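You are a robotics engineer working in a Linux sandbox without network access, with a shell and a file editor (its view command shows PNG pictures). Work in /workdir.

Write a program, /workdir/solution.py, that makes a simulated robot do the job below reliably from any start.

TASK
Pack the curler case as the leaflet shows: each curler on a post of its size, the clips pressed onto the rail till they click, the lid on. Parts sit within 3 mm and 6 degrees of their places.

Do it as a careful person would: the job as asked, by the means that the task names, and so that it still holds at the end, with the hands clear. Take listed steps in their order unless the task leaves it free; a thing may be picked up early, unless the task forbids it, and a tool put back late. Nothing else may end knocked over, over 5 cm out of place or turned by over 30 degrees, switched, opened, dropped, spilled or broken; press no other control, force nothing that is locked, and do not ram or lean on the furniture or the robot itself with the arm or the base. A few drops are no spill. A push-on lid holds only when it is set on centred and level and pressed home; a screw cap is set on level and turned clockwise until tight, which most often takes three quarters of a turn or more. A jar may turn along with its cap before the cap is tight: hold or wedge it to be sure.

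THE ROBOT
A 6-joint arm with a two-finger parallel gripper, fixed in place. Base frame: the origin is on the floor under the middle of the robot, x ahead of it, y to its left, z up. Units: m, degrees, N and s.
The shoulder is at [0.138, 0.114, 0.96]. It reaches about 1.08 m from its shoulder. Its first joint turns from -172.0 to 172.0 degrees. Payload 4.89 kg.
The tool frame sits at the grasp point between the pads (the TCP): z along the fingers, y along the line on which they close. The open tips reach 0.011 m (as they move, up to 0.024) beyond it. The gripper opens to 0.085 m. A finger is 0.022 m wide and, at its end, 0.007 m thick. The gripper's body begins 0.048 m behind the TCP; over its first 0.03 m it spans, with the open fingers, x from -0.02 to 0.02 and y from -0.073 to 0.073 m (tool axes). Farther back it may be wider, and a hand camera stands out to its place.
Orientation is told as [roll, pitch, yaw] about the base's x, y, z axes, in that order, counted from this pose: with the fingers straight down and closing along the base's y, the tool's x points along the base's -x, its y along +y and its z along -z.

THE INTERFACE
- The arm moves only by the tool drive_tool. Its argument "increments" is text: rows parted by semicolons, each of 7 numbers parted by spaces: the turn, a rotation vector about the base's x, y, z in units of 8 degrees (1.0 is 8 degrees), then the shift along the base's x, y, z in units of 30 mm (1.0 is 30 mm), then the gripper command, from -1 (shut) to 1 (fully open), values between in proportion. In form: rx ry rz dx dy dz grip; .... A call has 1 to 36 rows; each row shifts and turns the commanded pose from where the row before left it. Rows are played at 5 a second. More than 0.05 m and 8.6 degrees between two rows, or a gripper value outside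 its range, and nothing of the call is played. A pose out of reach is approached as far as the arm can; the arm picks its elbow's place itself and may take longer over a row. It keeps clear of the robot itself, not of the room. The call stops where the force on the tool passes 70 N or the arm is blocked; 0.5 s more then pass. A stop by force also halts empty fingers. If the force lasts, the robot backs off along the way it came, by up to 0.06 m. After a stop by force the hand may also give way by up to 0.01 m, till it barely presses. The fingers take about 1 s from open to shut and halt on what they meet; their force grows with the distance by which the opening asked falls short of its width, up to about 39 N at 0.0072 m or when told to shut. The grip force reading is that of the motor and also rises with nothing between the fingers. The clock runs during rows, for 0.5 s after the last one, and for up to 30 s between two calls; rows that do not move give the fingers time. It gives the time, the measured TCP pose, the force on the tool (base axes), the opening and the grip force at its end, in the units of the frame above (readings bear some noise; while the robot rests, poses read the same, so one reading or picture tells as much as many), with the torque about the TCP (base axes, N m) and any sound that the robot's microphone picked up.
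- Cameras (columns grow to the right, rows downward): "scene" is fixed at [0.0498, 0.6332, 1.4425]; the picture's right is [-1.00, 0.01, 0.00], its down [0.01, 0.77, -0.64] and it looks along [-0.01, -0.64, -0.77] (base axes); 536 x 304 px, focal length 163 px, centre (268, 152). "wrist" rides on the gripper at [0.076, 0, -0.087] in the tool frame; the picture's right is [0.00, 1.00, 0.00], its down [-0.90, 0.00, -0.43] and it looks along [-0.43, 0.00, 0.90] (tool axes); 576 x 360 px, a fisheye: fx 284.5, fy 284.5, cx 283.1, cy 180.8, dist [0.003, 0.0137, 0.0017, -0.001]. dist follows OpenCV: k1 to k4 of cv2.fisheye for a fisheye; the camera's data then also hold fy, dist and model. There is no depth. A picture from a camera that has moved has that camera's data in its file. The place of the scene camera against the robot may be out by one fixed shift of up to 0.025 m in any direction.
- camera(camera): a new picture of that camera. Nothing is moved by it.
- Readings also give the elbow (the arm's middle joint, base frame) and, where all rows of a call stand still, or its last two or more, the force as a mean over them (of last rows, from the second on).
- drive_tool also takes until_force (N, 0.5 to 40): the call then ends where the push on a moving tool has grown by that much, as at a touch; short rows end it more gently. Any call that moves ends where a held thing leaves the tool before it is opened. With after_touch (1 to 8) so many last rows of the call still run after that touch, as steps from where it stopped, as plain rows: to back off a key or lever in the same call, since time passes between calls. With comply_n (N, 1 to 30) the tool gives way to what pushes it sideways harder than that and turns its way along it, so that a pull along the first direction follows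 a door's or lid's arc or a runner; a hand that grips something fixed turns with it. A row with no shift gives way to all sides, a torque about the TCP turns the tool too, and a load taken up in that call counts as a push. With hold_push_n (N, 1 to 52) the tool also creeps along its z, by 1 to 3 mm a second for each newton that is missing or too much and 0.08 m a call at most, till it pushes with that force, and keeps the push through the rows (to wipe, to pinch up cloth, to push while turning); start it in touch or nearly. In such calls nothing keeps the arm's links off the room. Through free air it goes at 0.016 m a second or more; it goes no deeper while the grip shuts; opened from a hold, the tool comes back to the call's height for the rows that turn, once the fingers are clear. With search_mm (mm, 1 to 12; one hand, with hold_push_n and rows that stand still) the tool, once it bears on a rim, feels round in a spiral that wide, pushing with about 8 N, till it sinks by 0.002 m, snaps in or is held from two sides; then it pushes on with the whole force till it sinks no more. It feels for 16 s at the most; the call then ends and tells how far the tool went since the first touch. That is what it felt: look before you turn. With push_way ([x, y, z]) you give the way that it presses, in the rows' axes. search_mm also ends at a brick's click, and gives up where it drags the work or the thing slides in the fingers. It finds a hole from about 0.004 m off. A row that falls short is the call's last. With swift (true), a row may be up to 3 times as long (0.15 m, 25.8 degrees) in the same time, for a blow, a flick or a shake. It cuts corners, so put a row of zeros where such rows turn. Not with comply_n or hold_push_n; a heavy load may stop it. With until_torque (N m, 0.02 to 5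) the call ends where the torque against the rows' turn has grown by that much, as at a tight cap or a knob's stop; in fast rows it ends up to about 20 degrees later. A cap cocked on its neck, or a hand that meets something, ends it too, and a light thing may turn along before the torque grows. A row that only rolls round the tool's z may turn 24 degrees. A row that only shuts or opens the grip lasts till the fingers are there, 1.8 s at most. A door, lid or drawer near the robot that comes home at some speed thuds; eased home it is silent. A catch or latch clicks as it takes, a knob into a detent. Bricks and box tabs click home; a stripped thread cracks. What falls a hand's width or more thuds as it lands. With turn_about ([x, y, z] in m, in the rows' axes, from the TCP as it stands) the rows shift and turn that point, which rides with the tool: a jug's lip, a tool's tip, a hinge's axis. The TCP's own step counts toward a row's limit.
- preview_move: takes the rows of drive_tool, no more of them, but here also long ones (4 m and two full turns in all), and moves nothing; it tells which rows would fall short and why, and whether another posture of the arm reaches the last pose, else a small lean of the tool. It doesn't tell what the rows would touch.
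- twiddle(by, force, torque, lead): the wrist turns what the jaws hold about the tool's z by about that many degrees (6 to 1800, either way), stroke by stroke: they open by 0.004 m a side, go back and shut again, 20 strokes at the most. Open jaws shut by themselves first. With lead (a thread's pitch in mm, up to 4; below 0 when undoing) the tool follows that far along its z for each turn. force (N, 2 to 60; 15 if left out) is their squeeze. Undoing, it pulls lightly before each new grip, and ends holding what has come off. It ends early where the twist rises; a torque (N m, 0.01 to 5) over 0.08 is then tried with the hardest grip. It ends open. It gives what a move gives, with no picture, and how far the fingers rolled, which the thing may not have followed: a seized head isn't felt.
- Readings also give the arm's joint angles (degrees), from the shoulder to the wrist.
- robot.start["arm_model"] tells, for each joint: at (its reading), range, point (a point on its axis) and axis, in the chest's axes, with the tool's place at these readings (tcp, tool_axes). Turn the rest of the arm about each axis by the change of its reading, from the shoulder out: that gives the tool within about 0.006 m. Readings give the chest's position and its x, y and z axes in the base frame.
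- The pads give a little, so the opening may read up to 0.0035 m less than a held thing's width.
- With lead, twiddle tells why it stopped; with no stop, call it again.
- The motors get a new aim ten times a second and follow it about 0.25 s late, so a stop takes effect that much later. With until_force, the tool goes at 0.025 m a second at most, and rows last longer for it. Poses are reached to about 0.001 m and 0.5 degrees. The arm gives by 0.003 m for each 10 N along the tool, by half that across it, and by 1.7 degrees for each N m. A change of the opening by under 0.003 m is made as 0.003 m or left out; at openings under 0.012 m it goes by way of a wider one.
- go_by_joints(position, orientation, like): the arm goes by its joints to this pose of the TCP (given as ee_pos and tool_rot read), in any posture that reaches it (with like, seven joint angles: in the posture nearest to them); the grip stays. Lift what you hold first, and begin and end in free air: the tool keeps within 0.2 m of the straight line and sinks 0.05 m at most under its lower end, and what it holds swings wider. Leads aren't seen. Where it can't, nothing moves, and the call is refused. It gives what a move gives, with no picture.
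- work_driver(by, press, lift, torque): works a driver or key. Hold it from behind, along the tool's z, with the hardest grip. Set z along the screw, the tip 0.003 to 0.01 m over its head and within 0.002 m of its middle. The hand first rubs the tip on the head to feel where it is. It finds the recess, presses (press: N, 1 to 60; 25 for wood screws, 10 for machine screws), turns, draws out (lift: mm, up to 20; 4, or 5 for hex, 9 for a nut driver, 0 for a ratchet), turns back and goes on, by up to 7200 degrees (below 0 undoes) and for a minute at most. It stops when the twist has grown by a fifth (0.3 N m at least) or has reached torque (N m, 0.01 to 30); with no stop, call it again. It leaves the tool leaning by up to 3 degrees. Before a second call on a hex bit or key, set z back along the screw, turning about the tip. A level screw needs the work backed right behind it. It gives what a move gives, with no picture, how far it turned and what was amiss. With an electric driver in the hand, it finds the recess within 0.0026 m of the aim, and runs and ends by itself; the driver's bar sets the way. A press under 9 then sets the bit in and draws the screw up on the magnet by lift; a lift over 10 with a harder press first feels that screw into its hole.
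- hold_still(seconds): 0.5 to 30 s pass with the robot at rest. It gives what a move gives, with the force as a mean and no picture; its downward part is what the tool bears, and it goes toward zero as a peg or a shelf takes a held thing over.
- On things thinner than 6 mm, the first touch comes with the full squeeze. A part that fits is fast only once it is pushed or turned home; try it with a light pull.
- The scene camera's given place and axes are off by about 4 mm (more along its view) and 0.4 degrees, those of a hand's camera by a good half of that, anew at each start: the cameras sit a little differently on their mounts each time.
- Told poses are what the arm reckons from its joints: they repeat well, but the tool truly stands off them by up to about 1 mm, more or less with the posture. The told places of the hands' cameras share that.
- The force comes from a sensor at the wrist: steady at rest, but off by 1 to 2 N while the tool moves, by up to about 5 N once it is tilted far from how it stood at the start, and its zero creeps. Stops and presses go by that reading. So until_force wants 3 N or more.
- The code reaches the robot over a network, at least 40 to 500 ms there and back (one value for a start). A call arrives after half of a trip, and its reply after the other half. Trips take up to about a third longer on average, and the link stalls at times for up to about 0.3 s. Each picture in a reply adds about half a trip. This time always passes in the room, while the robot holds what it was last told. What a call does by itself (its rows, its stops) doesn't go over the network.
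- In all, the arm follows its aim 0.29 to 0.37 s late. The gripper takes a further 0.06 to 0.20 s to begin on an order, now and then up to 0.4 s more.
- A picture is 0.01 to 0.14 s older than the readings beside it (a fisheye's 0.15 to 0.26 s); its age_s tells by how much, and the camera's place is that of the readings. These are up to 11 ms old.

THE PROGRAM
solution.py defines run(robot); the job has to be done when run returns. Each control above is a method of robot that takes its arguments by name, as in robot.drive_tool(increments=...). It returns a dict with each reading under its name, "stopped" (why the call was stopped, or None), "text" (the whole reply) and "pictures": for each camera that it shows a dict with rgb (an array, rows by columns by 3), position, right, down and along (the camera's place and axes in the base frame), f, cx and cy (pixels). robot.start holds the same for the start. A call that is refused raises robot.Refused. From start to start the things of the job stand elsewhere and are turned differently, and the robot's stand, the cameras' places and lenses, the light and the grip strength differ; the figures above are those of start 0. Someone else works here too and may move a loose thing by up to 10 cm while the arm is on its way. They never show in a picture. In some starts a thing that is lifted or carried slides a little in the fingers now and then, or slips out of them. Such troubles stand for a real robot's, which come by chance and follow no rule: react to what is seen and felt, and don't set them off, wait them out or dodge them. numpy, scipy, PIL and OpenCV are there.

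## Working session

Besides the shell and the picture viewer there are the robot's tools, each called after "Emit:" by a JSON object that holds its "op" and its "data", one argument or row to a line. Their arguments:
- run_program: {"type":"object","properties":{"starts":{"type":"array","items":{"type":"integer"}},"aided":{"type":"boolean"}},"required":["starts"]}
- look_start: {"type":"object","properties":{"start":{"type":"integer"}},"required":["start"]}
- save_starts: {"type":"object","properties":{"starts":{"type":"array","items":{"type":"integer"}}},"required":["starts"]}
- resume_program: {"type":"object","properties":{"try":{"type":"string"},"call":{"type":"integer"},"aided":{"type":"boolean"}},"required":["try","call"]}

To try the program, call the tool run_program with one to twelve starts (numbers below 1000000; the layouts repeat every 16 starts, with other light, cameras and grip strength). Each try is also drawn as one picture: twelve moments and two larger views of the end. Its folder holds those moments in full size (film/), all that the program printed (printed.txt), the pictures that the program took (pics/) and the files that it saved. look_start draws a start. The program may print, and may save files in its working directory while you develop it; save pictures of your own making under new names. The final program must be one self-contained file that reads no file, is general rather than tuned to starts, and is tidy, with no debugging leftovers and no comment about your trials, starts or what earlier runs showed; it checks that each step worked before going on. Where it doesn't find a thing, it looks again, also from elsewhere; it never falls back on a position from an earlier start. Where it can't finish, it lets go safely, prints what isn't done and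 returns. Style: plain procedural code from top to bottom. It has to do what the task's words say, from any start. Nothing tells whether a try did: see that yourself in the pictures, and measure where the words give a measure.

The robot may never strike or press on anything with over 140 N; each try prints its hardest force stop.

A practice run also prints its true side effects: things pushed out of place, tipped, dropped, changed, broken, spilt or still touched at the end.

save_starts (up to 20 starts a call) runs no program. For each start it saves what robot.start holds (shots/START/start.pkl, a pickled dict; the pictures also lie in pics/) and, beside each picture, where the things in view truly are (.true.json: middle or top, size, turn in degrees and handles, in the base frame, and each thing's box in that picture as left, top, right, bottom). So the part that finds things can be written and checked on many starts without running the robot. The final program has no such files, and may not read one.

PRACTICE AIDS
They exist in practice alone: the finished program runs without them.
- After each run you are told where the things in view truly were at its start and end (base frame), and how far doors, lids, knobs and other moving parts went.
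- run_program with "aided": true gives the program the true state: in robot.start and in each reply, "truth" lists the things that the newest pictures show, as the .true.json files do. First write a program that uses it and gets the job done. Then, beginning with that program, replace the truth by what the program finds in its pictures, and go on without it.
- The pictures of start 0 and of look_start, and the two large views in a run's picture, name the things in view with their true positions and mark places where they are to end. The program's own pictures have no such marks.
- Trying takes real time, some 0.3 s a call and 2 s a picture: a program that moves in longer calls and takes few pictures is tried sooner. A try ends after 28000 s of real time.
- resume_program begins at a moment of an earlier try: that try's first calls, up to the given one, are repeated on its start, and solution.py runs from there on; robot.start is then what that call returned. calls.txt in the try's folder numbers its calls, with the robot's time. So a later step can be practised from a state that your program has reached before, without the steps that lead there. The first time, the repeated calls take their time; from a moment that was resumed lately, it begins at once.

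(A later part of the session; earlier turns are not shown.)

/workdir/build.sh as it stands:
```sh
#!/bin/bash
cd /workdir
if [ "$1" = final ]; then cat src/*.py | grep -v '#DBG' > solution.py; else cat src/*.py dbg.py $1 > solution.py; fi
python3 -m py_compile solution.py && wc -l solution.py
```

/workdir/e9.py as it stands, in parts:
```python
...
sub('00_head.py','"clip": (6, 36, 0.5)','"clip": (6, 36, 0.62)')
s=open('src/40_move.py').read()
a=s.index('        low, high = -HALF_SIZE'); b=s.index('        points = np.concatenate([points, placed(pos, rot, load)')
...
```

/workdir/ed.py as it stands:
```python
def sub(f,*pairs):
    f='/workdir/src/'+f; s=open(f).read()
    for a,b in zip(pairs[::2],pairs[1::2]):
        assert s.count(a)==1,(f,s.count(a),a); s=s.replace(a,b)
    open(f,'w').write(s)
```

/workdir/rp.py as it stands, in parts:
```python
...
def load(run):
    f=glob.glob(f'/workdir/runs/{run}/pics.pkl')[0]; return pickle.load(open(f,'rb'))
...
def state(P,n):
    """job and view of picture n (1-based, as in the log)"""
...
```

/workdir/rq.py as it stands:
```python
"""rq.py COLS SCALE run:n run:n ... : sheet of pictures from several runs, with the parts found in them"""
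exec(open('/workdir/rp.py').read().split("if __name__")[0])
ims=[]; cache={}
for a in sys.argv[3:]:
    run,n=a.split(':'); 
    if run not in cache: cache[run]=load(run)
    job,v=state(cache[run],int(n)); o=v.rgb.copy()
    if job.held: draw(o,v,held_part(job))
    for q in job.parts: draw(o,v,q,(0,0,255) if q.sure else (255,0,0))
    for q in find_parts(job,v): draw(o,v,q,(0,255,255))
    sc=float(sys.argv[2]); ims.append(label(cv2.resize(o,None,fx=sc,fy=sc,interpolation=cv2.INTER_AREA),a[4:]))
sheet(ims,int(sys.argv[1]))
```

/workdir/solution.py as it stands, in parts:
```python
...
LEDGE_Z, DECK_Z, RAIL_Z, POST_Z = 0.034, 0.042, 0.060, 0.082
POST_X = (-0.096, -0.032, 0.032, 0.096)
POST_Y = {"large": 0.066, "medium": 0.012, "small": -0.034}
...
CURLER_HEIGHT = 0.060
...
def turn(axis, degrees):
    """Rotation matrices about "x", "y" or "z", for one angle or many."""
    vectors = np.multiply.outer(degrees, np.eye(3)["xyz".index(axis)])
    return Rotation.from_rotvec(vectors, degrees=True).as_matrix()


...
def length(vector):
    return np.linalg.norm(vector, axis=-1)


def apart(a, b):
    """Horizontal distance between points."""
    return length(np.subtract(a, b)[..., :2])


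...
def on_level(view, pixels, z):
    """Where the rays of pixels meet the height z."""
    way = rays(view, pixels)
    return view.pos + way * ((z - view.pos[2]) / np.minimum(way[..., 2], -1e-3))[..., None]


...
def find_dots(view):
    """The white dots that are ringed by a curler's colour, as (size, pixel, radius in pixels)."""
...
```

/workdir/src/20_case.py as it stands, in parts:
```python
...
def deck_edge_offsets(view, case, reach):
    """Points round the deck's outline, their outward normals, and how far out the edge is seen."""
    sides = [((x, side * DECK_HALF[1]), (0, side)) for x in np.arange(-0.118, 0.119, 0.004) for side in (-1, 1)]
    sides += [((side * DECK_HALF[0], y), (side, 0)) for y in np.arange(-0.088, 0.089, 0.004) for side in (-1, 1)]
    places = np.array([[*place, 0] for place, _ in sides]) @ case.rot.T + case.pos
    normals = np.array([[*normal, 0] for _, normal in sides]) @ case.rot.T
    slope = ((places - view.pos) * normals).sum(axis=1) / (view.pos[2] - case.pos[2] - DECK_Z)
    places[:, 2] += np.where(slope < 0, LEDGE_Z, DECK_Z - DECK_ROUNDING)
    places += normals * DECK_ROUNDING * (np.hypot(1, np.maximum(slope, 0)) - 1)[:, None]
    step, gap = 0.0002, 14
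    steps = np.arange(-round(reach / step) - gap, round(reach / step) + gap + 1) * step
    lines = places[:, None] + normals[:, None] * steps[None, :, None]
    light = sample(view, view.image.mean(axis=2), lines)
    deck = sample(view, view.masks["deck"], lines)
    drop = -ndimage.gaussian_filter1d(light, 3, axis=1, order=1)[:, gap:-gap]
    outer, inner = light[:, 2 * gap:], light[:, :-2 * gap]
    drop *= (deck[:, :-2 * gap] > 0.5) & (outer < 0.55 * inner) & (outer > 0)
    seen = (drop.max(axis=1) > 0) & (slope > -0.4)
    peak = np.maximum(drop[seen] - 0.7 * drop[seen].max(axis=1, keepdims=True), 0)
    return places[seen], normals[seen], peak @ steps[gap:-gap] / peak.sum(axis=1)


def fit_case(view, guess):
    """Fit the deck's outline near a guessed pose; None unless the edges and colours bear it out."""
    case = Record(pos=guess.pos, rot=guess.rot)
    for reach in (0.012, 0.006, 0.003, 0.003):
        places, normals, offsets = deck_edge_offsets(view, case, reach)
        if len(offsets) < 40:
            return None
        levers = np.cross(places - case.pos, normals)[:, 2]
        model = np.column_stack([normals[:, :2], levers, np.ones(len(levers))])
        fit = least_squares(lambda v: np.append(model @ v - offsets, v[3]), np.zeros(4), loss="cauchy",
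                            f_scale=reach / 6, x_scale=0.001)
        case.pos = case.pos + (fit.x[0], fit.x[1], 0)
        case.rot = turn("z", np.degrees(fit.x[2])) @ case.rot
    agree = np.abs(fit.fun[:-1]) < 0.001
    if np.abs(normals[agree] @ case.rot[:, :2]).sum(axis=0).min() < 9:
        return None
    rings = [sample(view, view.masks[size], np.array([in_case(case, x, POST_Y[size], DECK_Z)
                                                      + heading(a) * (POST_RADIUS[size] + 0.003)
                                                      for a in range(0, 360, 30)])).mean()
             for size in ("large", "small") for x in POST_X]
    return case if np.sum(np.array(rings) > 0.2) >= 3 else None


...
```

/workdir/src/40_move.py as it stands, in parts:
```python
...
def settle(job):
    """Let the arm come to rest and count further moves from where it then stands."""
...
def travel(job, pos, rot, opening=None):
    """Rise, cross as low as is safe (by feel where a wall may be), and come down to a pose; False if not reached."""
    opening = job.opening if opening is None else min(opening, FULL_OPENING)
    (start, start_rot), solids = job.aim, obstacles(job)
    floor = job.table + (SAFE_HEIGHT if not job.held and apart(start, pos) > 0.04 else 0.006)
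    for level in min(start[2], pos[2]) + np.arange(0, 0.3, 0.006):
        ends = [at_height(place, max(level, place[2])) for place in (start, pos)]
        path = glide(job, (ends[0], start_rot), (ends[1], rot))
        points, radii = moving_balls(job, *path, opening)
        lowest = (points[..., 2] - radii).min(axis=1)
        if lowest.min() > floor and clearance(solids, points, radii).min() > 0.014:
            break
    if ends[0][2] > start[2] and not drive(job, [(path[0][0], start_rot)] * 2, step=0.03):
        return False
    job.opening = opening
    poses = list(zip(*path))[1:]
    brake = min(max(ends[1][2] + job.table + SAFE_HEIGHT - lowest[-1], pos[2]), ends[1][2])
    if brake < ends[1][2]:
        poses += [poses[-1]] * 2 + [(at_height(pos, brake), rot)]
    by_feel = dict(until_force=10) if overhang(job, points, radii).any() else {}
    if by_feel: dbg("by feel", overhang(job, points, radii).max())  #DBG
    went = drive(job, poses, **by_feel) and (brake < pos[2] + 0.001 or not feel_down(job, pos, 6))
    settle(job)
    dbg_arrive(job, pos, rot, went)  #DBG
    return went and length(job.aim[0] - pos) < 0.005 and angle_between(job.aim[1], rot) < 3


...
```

View /workdir/v/a.png

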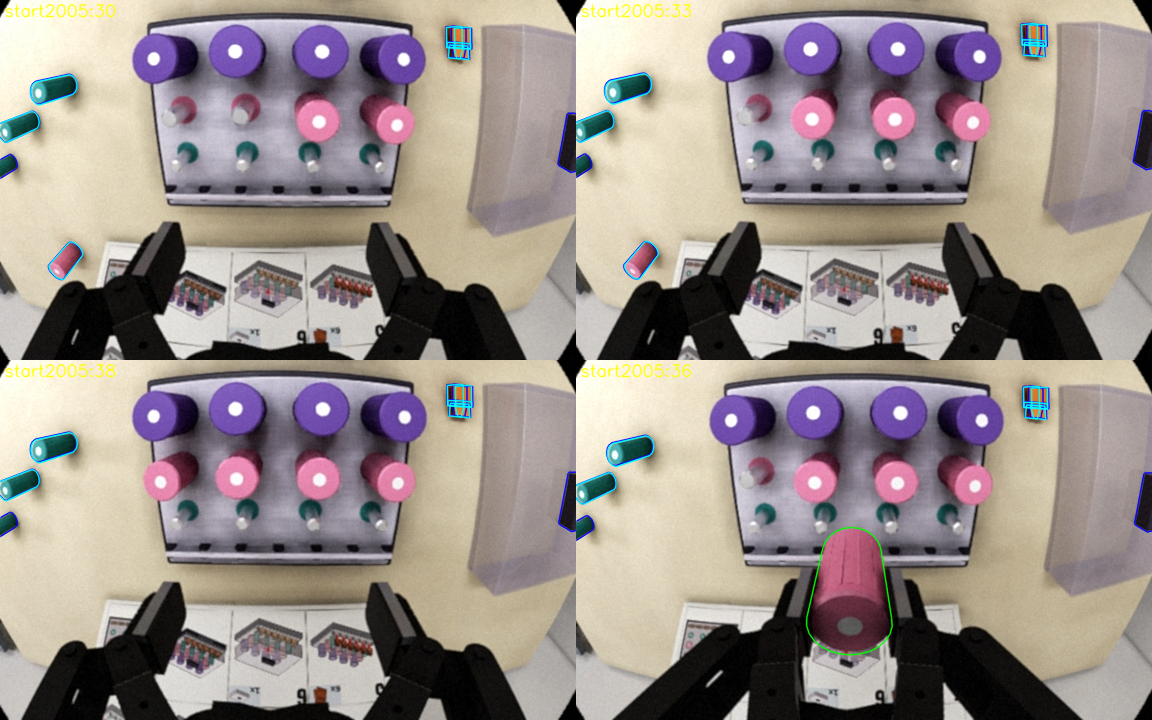

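```bash
cd /workdir; cp solution.py /tmp/old_sol.py; python3 - <<'E'
from ed import sub
sub('20_case.py','''    seen = (drop.max(axis=1) > 0) & (slope > -0.4)
''','''    behind_rail = (normals @ case.rot[:, 1] < -0.5) & (slope > 0.3)
    seen = (drop.max(axis=1) > 0) & (slope > -0.4) & ~behind_rail
''','''        fit = least_squares(lambda v: np.append(model @ v - offsets, v[3]), np.zeros(4), loss="cauchy",
                            f_scale=reach / 6, x_scale=0.001)
''','''        limits = np.array([np.inf, np.inf, np.inf, 0.0008])
        fit = least_squares(lambda v: np.append(model @ v - offsets, v[3]), np.zeros(4), bounds=(-limits, limits),
                            loss="cauchy", f_scale=reach / 6, x_scale=0.001, gtol=None)
''')
E
./build.sh; cat > t33.py <<'E'
import sys,re
PRE=sys.argv[1]; sys.argv=sys.argv[:1]
exec(open('/workdir/rp.py').read().split("if __name__")[0])
OLD={}; exec(open('/tmp/old_sol.py').read().split('import pickle, time')[0],OLD)
from multiprocessing import Pool
def one(d):
    RUN=d.split('/')[-1]; P=load(RUN); rng=np.random.default_rng(0); new=[];old=[];fail=[0,0,0];bad=0; dots=[]; doubts=[0,0]; nheld=0
    for l in open(d+'/log.txt'):
        m=re.match(r'\[ *[\d.]+ p(\d+)\] (case|edges) ',l)
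        if not m: continue
        job,v=state(P,int(m.group(1)))
        if not job.case: continue
        if m.group(2)=='edges':
            nheld+=1
            for k,f in enumerate((OLD['deck_edge_offsets'],deck_edge_offsets)):
                of=f(v,job.case,0.004)[2]; doubts[k]+=not np.sum(np.abs(of)<0.002)>max(10,0.6*len(of))
            continue
        a,b=fit_case(v,job.case),OLD['fit_case'](v,job.case); fail[0]+=b is None; fail[1]+=a is None
        if a: new.append(a.pos[:2]*1000)
        if b: old.append(b.pos[:2]*1000)
        if a:
            g=Record(pos=a.pos+np.append(rng.uniform(-.005,.005,2),0),rot=turn('z',rng.uniform(-2,2))@a.rot); c=fit_case(v,g)
            fail[2]+=c is None; bad+=bool(c and apart(c.pos,a.pos)>0.001)
            for s,px,_ in find_dots(v):
                q=(on_level(v,px,job.table+DECK_Z+CURLER_HEIGHT)-a.pos)@a.rot; e=np.array([min(q[0]-np.array(POST_X),key=abs),q[1]-POST_Y[s]])
                if length(e)<0.004: dots.append(e*1000)
    j=lambda x: length(np.diff(x,axis=0)).max()
    return '%-15s jump old %.1f new %.1f  none %s wrong-from-offset %d dots %s doubts %s/%d'%(RUN,j(old),j(new),fail,bad,np.mean(dots,axis=0).round(1),doubts,nheld)
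with Pool(4) as p: print('\n'.join(p.map(one,sorted(glob.glob(f'/workdir/runs/{PRE}*')))))
E
python3 t33.py 02[134]
```

```text
1617 solution.py
021_start112    jump old 0.8 new 0.8  none [0, 0, 0] wrong-from-offset 0 dots [-0.2  0.6] doubts [0, 0]/18
021_start113    jump old 0.8 new 0.8  none [0, 0, 0] wrong-from-offset 0 dots [0.4 0. ] doubts [0, 0]/18
021_start114    jump old 0.6 new 0.6  none [0, 0, 0] wrong-from-offset 0 dots [-0.   0.3] doubts [0, 0]/18
021_start115    jump old 0.5 new 0.5  none [0, 0, 0] wrong-from-offset 0 dots [-0.2  0.3] doubts [0, 0]/18
021_start116    jump old 0.6 new 0.6  none [0, 0, 0] wrong-from-offset 0 dots [0.  0.2] doubts [0, 0]/18
021_start117    jump old 3.7 new 0.8  none [0, 0, 0] wrong-from-offset 0 dots [-0.2 -0.2] doubts [0, 0]/18
021_start118    jump old 0.5 new 0.5  none [0, 0, 0] wrong-from-offset 0 dots [-0.1  0.6] doubts [0, 0]/18
021_start123    jump old 0.5 new 0.5  none [0, 0, 0] wrong-from-offset 0 dots [-0.   0.5] doubts [0, 0]/18
023_start119    jump old 0.4 new 0.4  none [0, 0, 0] wrong-from-offset 0 dots [-0.1  0.5] doubts [0, 0]/18
023_start120    jump old 0.6 new 0.6  none [0, 0, 0] wrong-from-offset 0 dots [-0.   0.4] doubts [0, 0]/18
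023_start121    jump old 0.4 new 0.4  none [0, 0, 0] wrong-from-offset 0 dots [0.2 0.3] doubts [0, 0]/18
023_start122    jump old 0.5 new 0.5  none [0, 0, 0] wrong-from-offset 0 dots [0.2 0.4] doubts [0, 0]/18
023_start124    jump old 0.5 new 0.5  none [0, 0, 0] wrong-from-offset 0 dots [-0.2  0.5] doubts [0, 0]/18
023_start125    jump old 0.4 new 0.4  none [0, 0, 0] wrong-from-offset 0 dots [0.1 0.4] doubts [0, 0]/18
023_start126    jump old 0.7 new 0.7  none [0, 0, 0] wrong-from-offset 0 dots [0.1 0.2] doubts [0, 0]/18
023_start127    jump old 0.4 new 0.4  none [0, 0, 0] wrong-from-offset 0 dots [0.1 0. ] doubts [0, 0]/19
023_start128    jump old 0.7 new 0.7  none [0, 0, 0] wrong-from-offset 0 dots [0.4 0.3] doubts [0, 0]/18
024_start10007  jump old 0.6 new 0.6  none [0, 0, 0] wrong-from-offset 0 dots [-0.2  0.5] doubts [0, 0]/18
024_start1013   jump old 0.7 new 0.6  none [0, 0, 0] wrong-from-offset 0 dots [0.1 0.3] doubts [0, 0]/18
024_start2005   jump old 4.4 new 0.9  none [0, 0, 0] wrong-from-offset 0 dots [-0.  0.] doubts [5, 5]/23
024_start3011   jump old 0.5 new 0.5  none [0, 0, 0] wrong-from-offset 0 dots [0.1 0.1] doubts [0, 0]/18
024_start4000   jump old 0.6 new 0.6  none [0, 0, 0] wrong-from-offset 0 dots [0.  0.2] doubts [0, 0]/18
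024_start5003   jump old 0.8 new 0.8  none [0, 0, 0] wrong-from-offset 0 dots [0.  0.3] doubts [0, 0]/18
024_start6004   jump old 0.5 new 0.5  none [0, 0, 0] wrong-from-offset 0 dots [-0.4  0. ] doubts [0, 0]/18
024_start7009   jump old 0.6 new 0.6  none [0, 0, 0] wrong-from-offset 0 dots [0.2 0.2] doubts [0, 0]/18
024_start8014   jump old 0.5 new 0.5  none [0, 0, 0] wrong-from-offset 0 dots [0.2 0.2] doubts [0, 0]/18
024_start9004   jump old 0.9 new 0.8  none [0, 0, 0] wrong-from-offset 0 dots [-0.   0.2] doubts [0, 0]/18
```

```bash
cd /workdir; awk -F'[][ ]+' '$2>145 && $2<182 || $2>450 && $2<680' runs/024_start9004/log.txt | grep -vE "edges|\] case|down small" | sed 's/ time_s.*//' | cut -c1-135; python3 rq.py 2 1 024_start9004:46 024_start9004:54 024_start9004:56 024_start9004:60
```

```text
[151.6 p20] grasped 0.04 34.8 [-0.348  0.563 -0.398]
[153.2 p20] STOP stopped in row 4: the held thing left the tool; the commanded pose is now the measured one [0.704, 0.0764, 0.8642] [0.
[153.2 p20] set down [0.658 0.12  0.   ] 0 -15 cost 1.69
[157.6 p20] LOST large 0.0 [0.654 0.12  0.805] False
[165.7 p22] search large [array([0.658, 0.12 , 0.77 ])] None 11
[179.0 p24] take large tip lean -30 skew 0 w 0.041 cost 3.25 True [771.857 505.869 770.017] [0. 0. 1.] 
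[179.0 p24] NOTE not taken
[454.2 p45] grasped 0.026 35.3 [ 0.332  0.206 -0.632]
[457.6 p45] STOP stopped in row 4: the held thing left the tool; the commanded pose is now the measured one [0.4951, 0.3401, 0.8919] [-
[458.9 p45] ARRIVE False [ -21.818 -260.445  -25.401] 20.2 [0.517 0.6   0.917] [23.9, 16.5, 0.0, 110.0, 126.4, 89.8, 42.6]
[458.9 p45] LOST small 0.0 [0.495 0.34  0.892] True
[471.5 p48] take small pack lean 0 skew 0 w 0.027 cost 1.18 True [705.947 285.391 770.017] [0. 0. 1.] 
[478.6 p48] grasped 0.0265 36.2 [-0.047 -0.191 -0.132]
[505.6 p51] take small pack lean 0 skew 0 w 0.027 cost 1.22 True [408.127 408.372 770.017] [0. 0. 1.] 
[513.2 p51] grasped 0.026 35.9 [ 0.173  0.128 -0.032]
[532.2 p52] ARRIVE True [-0.568 -0.451 -2.617] 0.4 [0.57  0.505 0.965] [34.1, 32.7, 0.0, 74.0, 106.7, 90.3, 32.4]
[539.8 p54] take small pack lean 0 skew 0 w 0.027 cost 1.59 False [693.67  189.298 770.017] [0. 0. 1.] 
[539.8 p54] NOTE not taken
[546.0 p55] search small [array([0.695, 0.188, 0.77 ])] None 11
[556.9 p57] take small pack lean 0 skew 0 w 0.027 cost 1.83 True [692.841 189.017 770.017] [0. 0. 1.] 
[564.1 p57] grasped 0.0265 35.8 [-0.141 -0.417 -0.332]
[595.1 p60] take small tip lean -30 skew 0 w 0.027 cost 4.24 False [712.228 167.471 753.517] [ 0.681 -0.732  0.   ] 
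[595.1 p60] NOTE not taken
[595.1 p60] search small [] None 11
[601.1 p61] search small [] [0.462 0.225 0.762] 10
[616.7 p64] take small pack lean 0 skew 0 w 0.027 cost 1.01 True [475.993 240.432 770.017] [0. 0. 1.] 
[623.7 p64] grasped 0.0265 35.9 [-0.793  0.168 -0.232]
[655.3 p66] ARRIVE True [ 0.483 -0.234  1.539] 0.4 [0.389 0.581 0.829] [59.2, 38.9, 0.0, 90.5, 128.7, 119.6, 91.6]
[655.3 p67] take clip tip lean -30 skew 0 w 0.026 cost 2.57 True [396.124 576.229 748.517] [-0.834  0.552  0.   ] 
[662.6 p67] grasped 0.026 35.2 [ 0.23  -0.029  0.739]
[662.6 p67] set down [0.519 0.261 0.   ] 240 60 cost 3.19
[677.6 p67] down at [-0.82   0.824 -0.049] [1.1, -3.3, 4.5]
```

View /workdir/v/a.png

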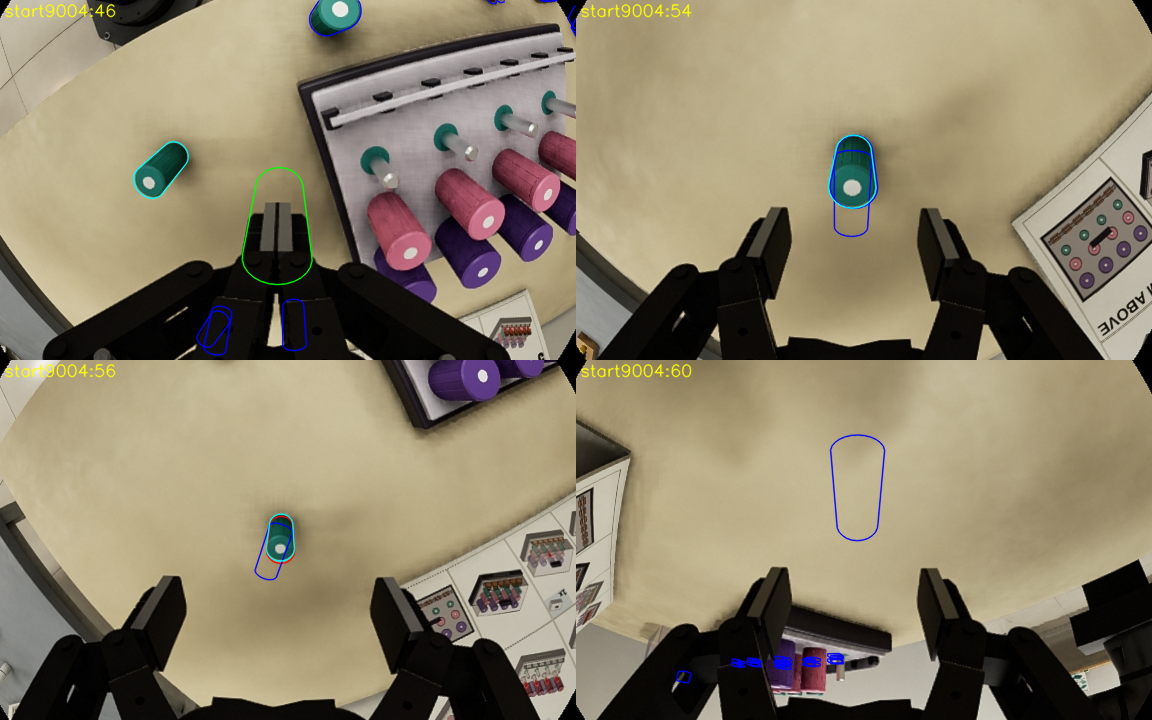

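```bash
cd /workdir; python3 - <<'E'
from ed import sub
sub('40_move.py','''step=0.03):
        return False
    job.opening = opening
''','''step=0.03):
        settle(job)
        return False
    job.opening = opening
''')
E
rm -rf src_v2; cp -r src src_v2; ./build.sh final; python3 lint.py solution.py; grep -nE "dbg|DBG|open\(|pickle|truth|trial|TODO|print\(" solution.py; grep -n "#" solution.py | grep -v -- "-----"; md5sum solution.py
```

```text
1553 solution.py
1549:        print("The case is packed and its lid is on.")
1552:        print(f"Not finished: {trouble}. Not in place: {', '.join(left)}.")
21:# The case, in its own frame: x along the rail, y from the rail to the large posts, z from the table.
32:# The loose parts. Their frames lie at their middles (the lid's in its handle), with z up when packed.
44:# The leaflet on its stand, as a slab that leans back from its lower edge.
49:# Hue range (degrees) and least saturation of each kind of part, in a balanced picture.
54:# The hand, in the tool frame.
1106:# A part is taken to "pack" it, to "tip" it a quarter turn, to "move" it to a better place on the
1107:# table, or (the lid) to "draw" it within reach.
0ae4e3f1e5d2a198b90ef2d1a1f3f499  solution.py
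```

Emit:
{"op": "run_program", "data": {
  "starts": [20005,30016,40001,50002,60003,70022,80008,90009,100010,110011,120013,130015]
}}

```text
start 20005: the program ran to its end; ended at 1333 s after 714 calls; force stops 0; side effects: none; picture: runs/025_start20005/film.png
truly, at the start (base frame, m): curler case middle [0.591, 0.074, 0.781], turned 90.0 degrees; large curler middle [0.701, -0.232, 0.77], turned 82.0 degrees; large curler middle [0.708, -0.165, 0.77], turned 63.0 degrees; large curler middle [0.466, -0.176, 0.77], turned 138.0 degrees; large curler middle [0.623, -0.188, 0.77], turned 13.0 degrees; medium curler middle [0.386, -0.124, 0.77], turned 84.0 degrees; medium curler middle [0.502, -0.303, 0.77], turned 52.0 degrees; medium curler middle [0.812, -0.292, 0.77], turned -69.0 degrees; medium curler middle [0.496, -0.388, 0.77], turned 51.0 degrees; small curler middle [0.35, -0.229, 0.77], turned -155.0 degrees; small curler middle [0.538, -0.202, 0.77], turned -101.0 degrees; small curler middle [0.641, -0.375, 0.77], turned 75.0 degrees; small curler middle [0.578, -0.288, 0.77], turned -24.0 degrees; curler case lid middle [0.582, 0.439, 0.791], turned 7.0 degrees; curler clip middle [0.494, 0.283, 0.748], turned 96.0 degrees; curler clip middle [0.393, 0.237, 0.748], turned -25.0 degrees
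truly, at the end (base frame, m): curler case middle [0.591, 0.074, 0.781], turned 90.0 degrees; large curler middle [0.524, 0.041, 0.812], turned 112.0 degrees; large curler middle [0.524, -0.022, 0.812], turned 47.0 degrees; large curler middle [0.525, 0.17, 0.812], turned -177.0 degrees; large curler middle [0.525, 0.106, 0.812], turned 73.0 degrees; medium curler middle [0.579, 0.106, 0.812], turned 114.0 degrees; medium curler middle [0.578, -0.023, 0.812], turned 146.0 degrees; medium curler middle [0.579, 0.041, 0.812], turned -53.0 degrees; medium curler middle [0.579, 0.169, 0.812], turned 127.0 degrees; small curler middle [0.624, 0.041, 0.812], turned -40.0 degrees; small curler middle [0.625, 0.17, 0.812], turned -56.0 degrees; small curler middle [0.624, -0.022, 0.812], turned -23.0 degrees; small curler middle [0.624, 0.105, 0.812], turned -9.0 degrees; curler case lid middle [0.591, 0.073, 0.825], turned -90.0 degrees; curler clip middle [0.669, 0.093, 0.801], turned 90.0 degrees; curler clip middle [0.668, 0.013, 0.801], turned 90.0 degrees
The case is packed and its lid is on.

start 30016: the program ran to its end; ended at 1038 s after 617 calls; force stops 0; side effects: none; picture: runs/025_start30016/film.png
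truly, at the start (base frame, m): curler case middle [0.553, 0.257, 0.781], turned -46.0 degrees; large curler middle [0.674, -0.111, 0.77], turned 102.0 degrees; large curler middle [0.625, 0.416, 0.77], turned 153.0 degrees; large curler middle [0.921, 0.17, 0.77], turned 102.0 degrees; large curler middle [0.737, 0.343, 0.77], turned -113.0 degrees; medium curler middle [0.534, 0.027, 0.77], turned 127.0 degrees; medium curler middle [0.805, 0.133, 0.77], turned 136.0 degrees; medium curler middle [0.729, 0.171, 0.77], turned -163.0 degrees; medium curler middle [0.82, 0.224, 0.77], turned 35.0 degrees; small curler middle [0.895, -0.046, 0.77], turned 146.0 degrees; small curler middle [0.679, 0.1, 0.77], turned 63.0 degrees; small curler middle [0.784, 0.025, 0.77], turned 81.0 degrees; small curler middle [0.602, 0.006, 0.77], turned 71.0 degrees; curler case lid middle [0.345, 0.522, 0.791], turned 147.0 degrees; curler clip middle [0.31, 0.302, 0.748], turned -19.0 degrees; curler clip middle [0.207, 0.386, 0.748], turned -61.0 degrees
truly, at the end (base frame, m): curler case middle [0.554, 0.256, 0.781], turned -46.0 degrees; large curler middle [0.624, 0.278, 0.812], turned 160.0 degrees; large curler middle [0.669, 0.232, 0.812], turned 137.0 degrees; large curler middle [0.579, 0.324, 0.812], turned 161.0 degrees; large curler middle [0.535, 0.371, 0.812], turned -98.0 degrees; medium curler middle [0.496, 0.333, 0.812], turned 157.0 degrees; medium curler middle [0.63, 0.196, 0.812], turned -177.0 degrees; medium curler middle [0.585, 0.241, 0.812], turned -132.0 degrees; medium curler middle [0.541, 0.287, 0.812], turned 50.0 degrees; small curler middle [0.597, 0.163, 0.812], turned -156.0 degrees; small curler middle [0.552, 0.209, 0.812], turned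 77.0 degrees; small curler middle [0.463, 0.301, 0.812], turned 125.0 degrees; small curler middle [0.507, 0.255, 0.812], turned 100.0 degrees; curler case lid middle [0.555, 0.255, 0.825], turned 134.0 degrees; curler clip middle [0.568, 0.13, 0.801], turned -46.0 degrees; curler clip middle [0.54, 0.158, 0.801], turned 134.0 degrees
The case is packed and its lid is on.

start 40001: the program ran to its end; ended at 1022 s after 560 calls; force stops 0; side effects: none; picture: runs/025_start40001/film.png
truly, at the start (base frame, m): curler case middle [0.401, -0.601, 0.781], turned -135.0 degrees; large curler middle [0.008, -0.866, 0.77], turned 163.0 degrees; large curler middle [0.575, -0.724, 0.77], turned 57.0 degrees; large curler middle [0.188, -0.667, 0.77], turned 95.0 degrees; large curler middle [0.309, -0.774, 0.77], turned -136.0 degrees; medium curler middle [0.137, -0.723, 0.77], turned -146.0 degrees; medium curler middle [0.263, -0.917, 0.77], turned -45.0 degrees; medium curler middle [0.171, -0.842, 0.77], turned 161.0 degrees; medium curler middle [0.067, -0.79, 0.77], turned -119.0 degrees; small curler middle [0.431, -0.855, 0.77], turned -52.0 degrees; small curler middle [0.354, -0.87, 0.77], turned -175.0 degrees; small curler middle [0.255, -0.825, 0.77], turned -53.0 degrees; small curler middle [0.222, -0.545, 0.77], turned 144.0 degrees; curler case lid middle [0.696, -0.469, 0.791], turned -136.0 degrees; curler clip middle [0.489, -0.384, 0.748], turned -80.0 degrees; curler clip middle [0.588, -0.294, 0.748], turned -85.0 degrees
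truly, at the end (base frame, m): curler case middle [0.401, -0.601, 0.781], turned -135.0 degrees; large curler middle [0.426, -0.67, 0.812], turned 178.0 degrees; large curler middle [0.38, -0.715, 0.812], turned 41.0 degrees; large curler middle [0.517, -0.58, 0.812], turned 125.0 degrees; large curler middle [0.471, -0.625, 0.812], turned -107.0 degrees; medium curler middle [0.342, -0.676, 0.812], turned -104.0 degrees; medium curler middle [0.388, -0.632, 0.812], turned -30.0 degrees; medium curler middle [0.433, -0.586, 0.812], turned -169.0 degrees; medium curler middle [0.479, -0.541, 0.812], turned -90.0 degrees; small curler middle [0.309, -0.643, 0.812], turned -52.0 degrees; small curler middle [0.355, -0.599, 0.812], turned -175.0 degrees; small curler middle [0.4, -0.554, 0.812], turned -38.0 degrees; small curler middle [0.446, -0.509, 0.812], turned 155.0 degrees; curler case lid middle [0.401, -0.601, 0.825], turned -135.0 degrees; curler clip middle [0.332, -0.559, 0.801], turned 45.0 degrees; curler clip middle [0.276, -0.615, 0.801], turned 45.0 degrees
The case is packed and its lid is on.

start 50002: the program ran to its end; ended at 965 s after 576 calls; force stops 0; side effects: none; picture: runs/025_start50002/film.png
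truly, at the start (base frame, m): curler case middle [0.53, 0.45, 0.781], turned -90.0 degrees; large curler middle [0.491, 0.224, 0.77], turned -53.0 degrees; large curler middle [0.366, 0.253, 0.77], turned -23.0 degrees; large curler middle [0.512, 0.005, 0.77], turned 4.0 degrees; large curler middle [0.361, 0.34, 0.77], turned -124.0 degrees; medium curler middle [0.356, 0.133, 0.77], turned 89.0 degrees; medium curler middle [0.686, 0.378, 0.77], turned 22.0 degrees; medium curler middle [0.583, 0.088, 0.77], turned 175.0 degrees; medium curler middle [0.588, 0.155, 0.77], turned 128.0 degrees; small curler middle [0.735, 0.088, 0.77], turned 148.0 degrees; small curler middle [0.407, 0.089, 0.77], turned -98.0 degrees; small curler middle [0.65, 0.262, 0.77], turned -147.0 degrees; small curler middle [0.521, 0.1, 0.77], turned -3.0 degrees; curler case lid middle [0.566, 0.759, 0.791], turned -92.0 degrees; curler clip middle [0.405, 0.89, 0.748], turned 123.0 degrees; curler clip middle [0.374, 0.953, 0.748], turned -29.0 degrees
truly, at the end (base frame, m): curler case middle [0.53, 0.45, 0.781], turned -90.0 degrees; large curler middle [0.597, 0.546, 0.812], turned -53.0 degrees; large curler middle [0.597, 0.482, 0.812], turned -23.0 degrees; large curler middle [0.597, 0.354, 0.812], turned 49.0 degrees; large curler middle [0.596, 0.418, 0.812], turned -154.0 degrees; medium curler middle [0.543, 0.417, 0.812], turned 104.0 degrees; medium curler middle [0.543, 0.353, 0.812], turned 7.0 degrees; medium curler middle [0.543, 0.481, 0.812], turned -154.0 degrees; medium curler middle [0.543, 0.546, 0.812], turned -171.0 degrees; small curler middle [0.497, 0.354, 0.812], turned 178.0 degrees; small curler middle [0.497, 0.417, 0.812], turned -9.0 degrees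; small curler middle [0.496, 0.481, 0.812], turned -117.0 degrees; small curler middle [0.496, 0.546, 0.812], turned 46.0 degrees; curler case lid middle [0.531, 0.45, 0.825], turned -90.0 degrees; curler clip middle [0.452, 0.469, 0.801], turned -89.0 degrees; curler clip middle [0.452, 0.509, 0.801], turned -90.0 degrees
The case is packed and its lid is on.

start 60003: the program ran to its end; ended at 1264 s after 639 calls; force stops 0; side effects: none; picture: runs/025_start60003/film.png
truly, at the start (base frame, m): curler case middle [0.58, 0.4, 0.781], turned -90.0 degrees; large curler middle [0.415, 0.095, 0.77], turned 90.0 degrees; large curler middle [0.683, 0.616, 0.77], turned 118.0 degrees; large curler middle [0.482, 0.032, 0.77], turned -127.0 degrees; large curler middle [0.653, 0.101, 0.77], turned -128.0 degrees; medium curler middle [0.589, 0.206, 0.77], turned 68.0 degrees; medium curler middle [0.763, 0.105, 0.77], turned 31.0 degrees; medium curler middle [0.519, 0.103, 0.77], turned 149.0 degrees; medium curler middle [0.514, 0.221, 0.77], turned 163.0 degrees; small curler middle [0.764, 0.043, 0.77], turned -83.0 degrees; small curler middle [0.48, -0.06, 0.77], turned -98.0 degrees; small curler middle [0.579, 0.087, 0.77], turned -131.0 degrees; small curler middle [0.67, 0.183, 0.77], turned -101.0 degrees; curler case lid middle [0.668, 0.793, 0.791], turned 9.0 degrees; curler clip middle [0.469, 0.712, 0.748], turned -67.0 degrees; curler clip middle [0.478, 0.922, 0.748], turned -82.0 degrees
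truly, at the end (base frame, m): curler case middle [0.58, 0.399, 0.781], turned -90.0 degrees; large curler middle [0.646, 0.431, 0.812], turned 121.0 degrees; large curler middle [0.646, 0.303, 0.812], turned 86.0 degrees; large curler middle [0.645, 0.367, 0.812], turned -97.0 degrees; large curler middle [0.645, 0.495, 0.812], turned -98.0 degrees; medium curler middle [0.592, 0.431, 0.812], turned 83.0 degrees; medium curler middle [0.592, 0.303, 0.812], turned 47.0 degrees; medium curler middle [0.592, 0.495, 0.812], turned 179.0 degrees; medium curler middle [0.592, 0.367, 0.812], turned -137.0 degrees; small curler middle [0.547, 0.303, 0.812], turned -53.0 degrees; small curler middle [0.546, 0.495, 0.812], turned -39.0 degrees; small curler middle [0.545, 0.431, 0.812], turned -101.0 degrees; small curler middle [0.546, 0.367, 0.812], turned -86.0 degrees; curler case lid middle [0.58, 0.4, 0.825], turned 90.0 degrees; curler clip middle [0.502, 0.299, 0.801], turned 90.0 degrees; curler clip middle [0.501, 0.459, 0.801], turned 90.0 degrees
The case is packed and its lid is on.

start 70022: the program ran to its end; ended at 1061 s after 571 calls; force stops 0; side effects: none; picture: runs/025_start70022/film.png
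truly, at the start (base frame, m): curler case middle [0.63, 0.45, 0.781], turned -90.0 degrees; large curler middle [0.886, 0.239, 0.77], turned 76.0 degrees; large curler middle [0.823, 0.477, 0.77], turned 172.0 degrees; large curler middle [0.65, 0.264, 0.77], turned -122.0 degrees; large curler middle [0.608, 0.181, 0.77], turned -163.0 degrees; medium curler middle [0.83, 0.392, 0.77], turned 65.0 degrees; medium curler middle [0.657, 0.027, 0.77], turned -125.0 degrees; medium curler middle [0.538, 0.124, 0.77], turned -179.0 degrees; medium curler middle [0.531, 0.239, 0.77], turned 119.0 degrees; small curler middle [0.896, 0.167, 0.77], turned -18.0 degrees; small curler middle [0.455, 0.335, 0.77], turned 43.0 degrees; small curler middle [0.452, 0.105, 0.77], turned 48.0 degrees; small curler middle [0.834, 0.318, 0.77], turned -73.0 degrees; curler case lid middle [0.736, 0.782, 0.791], turned -93.0 degrees; curler clip middle [0.466, 0.607, 0.748], turned 65.0 degrees; curler clip middle [0.485, 0.743, 0.748], turned 125.0 degrees
truly, at the end (base frame, m): curler case middle [0.629, 0.451, 0.781], turned -90.0 degrees; large curler middle [0.695, 0.42, 0.812], turned 91.0 degrees; large curler middle [0.695, 0.356, 0.812], turned 172.0 degrees; large curler middle [0.695, 0.484, 0.812], turned -93.0 degrees; large curler middle [0.695, 0.548, 0.812], turned -133.0 degrees; medium curler middle [0.641, 0.356, 0.812], turned 64.0 degrees; medium curler middle [0.642, 0.548, 0.812], turned -80.0 degrees; medium curler middle [0.642, 0.484, 0.812], turned -148.0 degrees; medium curler middle [0.641, 0.42, 0.812], turned 134.0 degrees; small curler middle [0.594, 0.356, 0.812], turned -3.0 degrees; small curler middle [0.595, 0.484, 0.812], turned 43.0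 degrees; small curler middle [0.596, 0.548, 0.812], turned 92.0 degrees; small curler middle [0.595, 0.42, 0.812], turned -59.0 degrees; curler case lid middle [0.628, 0.452, 0.825], turned -90.0 degrees; curler clip middle [0.551, 0.472, 0.801], turned 90.0 degrees; curler clip middle [0.551, 0.432, 0.801], turned 90.0 degrees
The case is packed and its lid is on.

start 80008: the program ran to its end; ended at 965 s after 596 calls; force stops 0; side effects: none; picture: runs/025_start80008/film.png
truly, at the start (base frame, m): curler case middle [0.58, 0.35, 0.781], turned -90.0 degrees; large curler middle [0.478, -0.046, 0.77], turned -141.0 degrees; large curler middle [0.751, 0.228, 0.77], turned 81.0 degrees; large curler middle [0.5, 0.165, 0.77], turned 96.0 degrees; large curler middle [0.653, 0.028, 0.77], turned 101.0 degrees; medium curler middle [0.587, 0.082, 0.77], turned -113.0 degrees; medium curler middle [0.855, 0.06, 0.77], turned 95.0 degrees; medium curler middle [0.46, 0.042, 0.77], turned 78.0 degrees; medium curler middle [0.383, 0.048, 0.77], turned 11.0 degrees; small curler middle [0.493, 0.099, 0.77], turned 72.0 degrees; small curler middle [0.416, 0.288, 0.77], turned 123.0 degrees; small curler middle [0.673, -0.096, 0.77], turned 81.0 degrees; small curler middle [0.576, 0.168, 0.77], turned 6.0 degrees; curler case lid middle [0.684, 0.773, 0.791], turned 59.0 degrees; curler clip middle [0.507, 0.539, 0.748], turned 179.0 degrees; curler clip middle [0.484, 0.629, 0.748], turned -77.0 degrees
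truly, at the end (base frame, m): curler case middle [0.581, 0.35, 0.781], turned -89.0 degrees; large curler middle [0.646, 0.383, 0.812], turned -125.0 degrees; large curler middle [0.648, 0.319, 0.812], turned 127.0 degrees; large curler middle [0.648, 0.254, 0.812], turned 96.0 degrees; large curler middle [0.645, 0.447, 0.812], turned 132.0 degrees; medium curler middle [0.592, 0.445, 0.812], turned -82.0 degrees; medium curler middle [0.594, 0.254, 0.812], turned 111.0 degrees; medium curler middle [0.593, 0.381, 0.812], turned 79.0 degrees; medium curler middle [0.594, 0.317, 0.812], turned 102.0 degrees; small curler middle [0.546, 0.445, 0.812], turned 102.0 degrees; small curler middle [0.546, 0.381, 0.812], turned 124.0 degrees; small curler middle [0.548, 0.253, 0.812], turned 111.0 degrees; small curler middle [0.547, 0.317, 0.812], turned 52.0 degrees; curler case lid middle [0.581, 0.35, 0.825], turned 91.0 degrees; curler clip middle [0.503, 0.289, 0.801], turned 91.0 degrees; curler clip middle [0.504, 0.249, 0.801], turned -89.0 degrees
The case is packed and its lid is on.

start 90009: the program ran to its end; ended at 857 s after 532 calls; force stops 0; side effects: none; picture: runs/025_start90009/film.png
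truly, at the start (base frame, m): curler case middle [0.73, 0.05, 0.781], turned -90.0 degrees; large curler middle [0.7, -0.153, 0.77], turned 65.0 degrees; large curler middle [0.905, 0.061, 0.77], turned 86.0 degrees; large curler middle [0.965, -0.359, 0.77], turned -49.0 degrees; large curler middle [0.56, -0.258, 0.77], turned -136.0 degrees; medium curler middle [0.568, -0.061, 0.77], turned 131.0 degrees; medium curler middle [0.65, -0.367, 0.77], turned 171.0 degrees; medium curler middle [0.544, -0.126, 0.77], turned 125.0 degrees; medium curler middle [0.633, -0.151, 0.77], turned -30.0 degrees; small curler middle [0.792, -0.326, 0.77], turned 122.0 degrees; small curler middle [0.555, -0.002, 0.77], turned 54.0 degrees; small curler middle [0.676, -0.231, 0.77], turned -18.0 degrees; small curler middle [0.861, -0.265, 0.77], turned -126.0 degrees; curler case lid middle [0.808, 0.387, 0.791], turned -86.0 degrees; curler clip middle [0.661, 0.354, 0.748], turned 18.0 degrees; curler clip middle [0.654, 0.417, 0.748], turned -151.0 degrees
truly, at the end (base frame, m): curler case middle [0.73, 0.05, 0.781], turned -90.0 degrees; large curler middle [0.796, 0.081, 0.812], turned 95.0 degrees; large curler middle [0.797, -0.046, 0.812], turned 71.0 degrees; large curler middle [0.796, 0.018, 0.812], turned -63.0 degrees; large curler middle [0.796, 0.145, 0.812], turned -106.0 degrees; medium curler middle [0.743, 0.018, 0.812], turned 145.0 degrees; medium curler middle [0.743, -0.046, 0.812], turned -144.0 degrees; medium curler middle [0.743, 0.082, 0.812], turned -175.0 degrees; medium curler middle [0.743, 0.146, 0.812], turned 0.0 degrees; small curler middle [0.697, -0.046, 0.812], turned 137.0 degrees; small curler middle [0.697, 0.082, 0.812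], turned 69.0 degrees; small curler middle [0.697, 0.146, 0.812], turned 12.0 degrees; small curler middle [0.696, 0.018, 0.812], turned -111.0 degrees; curler case lid middle [0.731, 0.049, 0.825], turned -90.0 degrees; curler clip middle [0.652, 0.15, 0.801], turned 90.0 degrees; curler clip middle [0.652, 0.07, 0.801], turned 90.0 degrees
The case is packed and its lid is on.

start 100010: the program ran to its end; ended at 1041 s after 586 calls; force stops 0; side effects: none; picture: runs/025_start100010/film.png
truly, at the start (base frame, m): curler case middle [0.678, 0.379, 0.781], turned -88.0 degrees; large curler middle [0.806, 0.184, 0.77], turned -58.0 degrees; large curler middle [0.524, 0.167, 0.77], turned -109.0 degrees; large curler middle [0.509, 0.317, 0.77], turned -124.0 degrees; large curler middle [0.57, 0.082, 0.77], turned -106.0 degrees; medium curler middle [0.796, -0.011, 0.77], turned 135.0 degrees; medium curler middle [0.788, 0.097, 0.77], turned 113.0 degrees; medium curler middle [0.882, 0.318, 0.77], turned 166.0 degrees; medium curler middle [0.609, -0.088, 0.77], turned -149.0 degrees; small curler middle [0.707, 0.204, 0.77], turned 77.0 degrees; small curler middle [0.706, 0.136, 0.77], turned 23.0 degrees; small curler middle [0.855, -0.04, 0.77], turned -104.0 degrees; small curler middle [0.632, 0.132, 0.77], turned 22.0 degrees; curler case lid middle [0.724, 0.782, 0.791], turned 93.0 degrees; curler clip middle [0.493, 0.559, 0.748], turned 51.0 degrees; curler clip middle [0.491, 0.855, 0.748], turned 153.0 degrees
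truly, at the end (base frame, m): curler case middle [0.677, 0.379, 0.781], turned -88.0 degrees; large curler middle [0.744, 0.349, 0.812], turned -28.0 degrees; large curler middle [0.74, 0.477, 0.812], turned -63.0 degrees; large curler middle [0.745, 0.285, 0.812], turned -138.0 degrees; large curler middle [0.742, 0.413, 0.812], turned -74.0 degrees; medium curler middle [0.688, 0.411, 0.812], turned 167.0 degrees; medium curler middle [0.69, 0.348, 0.812], turned 129.0 degrees; medium curler middle [0.692, 0.284, 0.812], turned 166.0 degrees; medium curler middle [0.687, 0.476, 0.812], turned -103.0 degrees; small curler middle [0.644, 0.347, 0.812], turned 123.0 degrees; small curler middle [0.642, 0.41, 0.812], turned 70.0 degrees; small curler middle [0.646, 0.282, 0.812], turned -73.0 degrees; small curler middle [0.641, 0.474, 0.812], turned 53.0 degrees; curler case lid middle [0.677, 0.38, 0.825], turned 92.0 degrees; curler clip middle [0.6, 0.357, 0.801], turned 91.0 degrees; curler clip middle [0.598, 0.437, 0.801], turned 92.0 degrees
The case is packed and its lid is on.

start 110011: the program ran to its end; ended at 997 s after 553 calls; force stops 0; side effects: none; picture: runs/025_start110011/film.png
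truly, at the start (base frame, m): curler case middle [0.569, 0.475, 0.781], turned -92.0 degrees; large curler middle [0.594, 0.278, 0.77], turned -145.0 degrees; large curler middle [0.733, 0.361, 0.77], turned 134.0 degrees; large curler middle [0.66, 0.028, 0.77], turned 161.0 degrees; large curler middle [0.415, 0.26, 0.77], turned 164.0 degrees; medium curler middle [0.518, 0.252, 0.77], turned -132.0 degrees; medium curler middle [0.737, 0.165, 0.77], turned 137.0 degrees; medium curler middle [0.556, 0.177, 0.77], turned -90.0 degrees; medium curler middle [0.725, 0.266, 0.77], turned 81.0 degrees; small curler middle [0.48, 0.156, 0.77], turned 24.0 degrees; small curler middle [0.667, 0.215, 0.77], turned 137.0 degrees; small curler middle [0.736, 0.488, 0.77], turned 11.0 degrees; small curler middle [0.795, 0.092, 0.77], turned 99.0 degrees; curler case lid middle [0.64, 0.878, 0.791], turned -168.0 degrees; curler clip middle [0.429, 0.86, 0.748], turned -27.0 degrees; curler clip middle [0.511, 0.68, 0.748], turned -70.0 degrees
truly, at the end (base frame, m): curler case middle [0.569, 0.474, 0.781], turned -92.0 degrees; large curler middle [0.631, 0.377, 0.812], turned -147.0 degrees; large curler middle [0.633, 0.44, 0.812], turned 133.0 degrees; large curler middle [0.637, 0.569, 0.812], turned -156.0 degrees; large curler middle [0.636, 0.504, 0.812], turned -152.0 degrees; medium curler middle [0.582, 0.506, 0.812], turned -119.0 degrees; medium curler middle [0.584, 0.57, 0.812], turned 166.0 degrees; medium curler middle [0.58, 0.443, 0.812], turned -62.0 degrees; medium curler middle [0.578, 0.378, 0.812], turned 94.0 degrees; small curler middle [0.538, 0.571, 0.812], turned 67.0 degrees; small curler middle [0.536, 0.507, 0.812], turned 166.0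 degrees; small curler middle [0.531, 0.38, 0.812], turned 9.0 degrees; small curler middle [0.534, 0.444, 0.812], turned 128.0 degrees; curler case lid middle [0.568, 0.475, 0.825], turned -92.0 degrees; curler clip middle [0.488, 0.377, 0.801], turned 88.0 degrees; curler clip middle [0.49, 0.457, 0.801], turned -91.0 degrees
The case is packed and its lid is on.

start 120013: the program ran to its end; ended at 1022 s after 558 calls; force stops 0; side effects: none; picture: runs/025_start120013/film.png
truly, at the start (base frame, m): curler case middle [0.644, 0.395, 0.781], turned -92.0 degrees; large curler middle [0.561, 0.2, 0.77], turned 96.0 degrees; large curler middle [0.812, 0.322, 0.77], turned 49.0 degrees; large curler middle [0.555, -0.05, 0.77], turned 149.0 degrees; large curler middle [0.802, 0.099, 0.77], turned -135.0 degrees; medium curler middle [0.48, 0.452, 0.77], turned 123.0 degrees; medium curler middle [0.837, 0.235, 0.77], turned -11.0 degrees; medium curler middle [0.712, 0.092, 0.77], turned 86.0 degrees; medium curler middle [0.482, 0.299, 0.77], turned -47.0 degrees; small curler middle [0.477, 0.124, 0.77], turned 114.0 degrees; small curler middle [0.712, 0.042, 0.77], turned -87.0 degrees; small curler middle [0.71, 0.175, 0.77], turned -44.0 degrees; small curler middle [0.599, 0.096, 0.77], turned 127.0 degrees; curler case lid middle [0.69, 0.729, 0.791], turned -103.0 degrees; curler clip middle [0.496, 0.543, 0.748], turned 23.0 degrees; curler clip middle [0.516, 0.658, 0.748], turned 108.0 degrees
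truly, at the end (base frame, m): curler case middle [0.644, 0.395, 0.781], turned -92.0 degrees; large curler middle [0.711, 0.424, 0.812], turned 109.0 degrees; large curler middle [0.709, 0.359, 0.812], turned 47.0 degrees; large curler middle [0.713, 0.487, 0.812], turned -168.0 degrees; large curler middle [0.706, 0.295, 0.812], turned -151.0 degrees; medium curler middle [0.653, 0.298, 0.812], turned 106.0 degrees; medium curler middle [0.655, 0.362, 0.812], turned 1.0 degrees; medium curler middle [0.657, 0.426, 0.812], turned 144.0 degrees; medium curler middle [0.659, 0.489, 0.812], turned -34.0 degrees; small curler middle [0.607, 0.299, 0.812], turned 142.0 degrees; small curler middle [0.609, 0.363, 0.812], turned -59.0 degrees; small curler middle [0.612, 0.427, 0.812], turned -16.0 degrees; small curler middle [0.613, 0.491, 0.812], turned 171.0 degrees; curler case lid middle [0.644, 0.394, 0.825], turned -92.0 degrees; curler clip middle [0.567, 0.417, 0.801], turned 88.0 degrees; curler clip middle [0.565, 0.377, 0.801], turned 88.0 degrees
The case is packed and its lid is on.

start 130015: the program ran to its end; ended at 1036 s after 585 calls; force stops 0; side effects: none; picture: runs/025_start130015/film.png
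truly, at the start (base frame, m): curler case middle [0.73, 0.129, 0.781], turned -72.0 degrees; large curler middle [0.637, -0.161, 0.77], turned -4.0 degrees; large curler middle [0.623, -0.071, 0.77], turned -178.0 degrees; large curler middle [0.573, -0.142, 0.77], turned -157.0 degrees; large curler middle [0.829, -0.153, 0.77], turned 77.0 degrees; medium curler middle [0.738, -0.223, 0.77], turned 79.0 degrees; medium curler middle [0.611, -0.366, 0.77], turned -29.0 degrees; medium curler middle [0.563, -0.215, 0.77], turned 174.0 degrees; medium curler middle [0.717, -0.075, 0.77], turned -1.0 degrees; small curler middle [0.773, -0.346, 0.77], turned -79.0 degrees; small curler middle [0.858, -0.088, 0.77], turned -14.0 degrees; small curler middle [0.679, -0.273, 0.77], turned 154.0 degrees; small curler middle [0.745, -0.279, 0.77], turned -144.0 degrees; curler case lid middle [0.798, 0.499, 0.791], turned 100.0 degrees; curler clip middle [0.603, 0.637, 0.748], turned 163.0 degrees; curler clip middle [0.536, 0.329, 0.748], turned 172.0 degrees
truly, at the end (base frame, m): curler case middle [0.73, 0.129, 0.781], turned -72.0 degrees; large curler middle [0.783, 0.18, 0.812], turned 57.0 degrees; large curler middle [0.763, 0.241, 0.812], turned -159.0 degrees; large curler middle [0.804, 0.119, 0.812], turned -123.0 degrees; large curler middle [0.823, 0.058, 0.812], turned 126.0 degrees; medium curler middle [0.752, 0.102, 0.812], turned 157.0 degrees; medium curler middle [0.772, 0.042, 0.812], turned 33.0 degrees; medium curler middle [0.712, 0.224, 0.812], turned -136.0 degrees; medium curler middle [0.732, 0.164, 0.812], turned 46.0 degrees; small curler middle [0.728, 0.027, 0.812], turned 93.0 degrees; small curler middle [0.708, 0.087, 0.812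], turned 4.0 degrees; small curler middle [0.669, 0.209, 0.812], turned -158.0 degrees; small curler middle [0.688, 0.148, 0.812], turned -111.0 degrees; curler case lid middle [0.73, 0.129, 0.825], turned 108.0 degrees; curler clip middle [0.638, 0.162, 0.801], turned 108.0 degrees; curler clip middle [0.675, 0.048, 0.801], turned 108.0 degrees
The case is packed and its lid is on.
```

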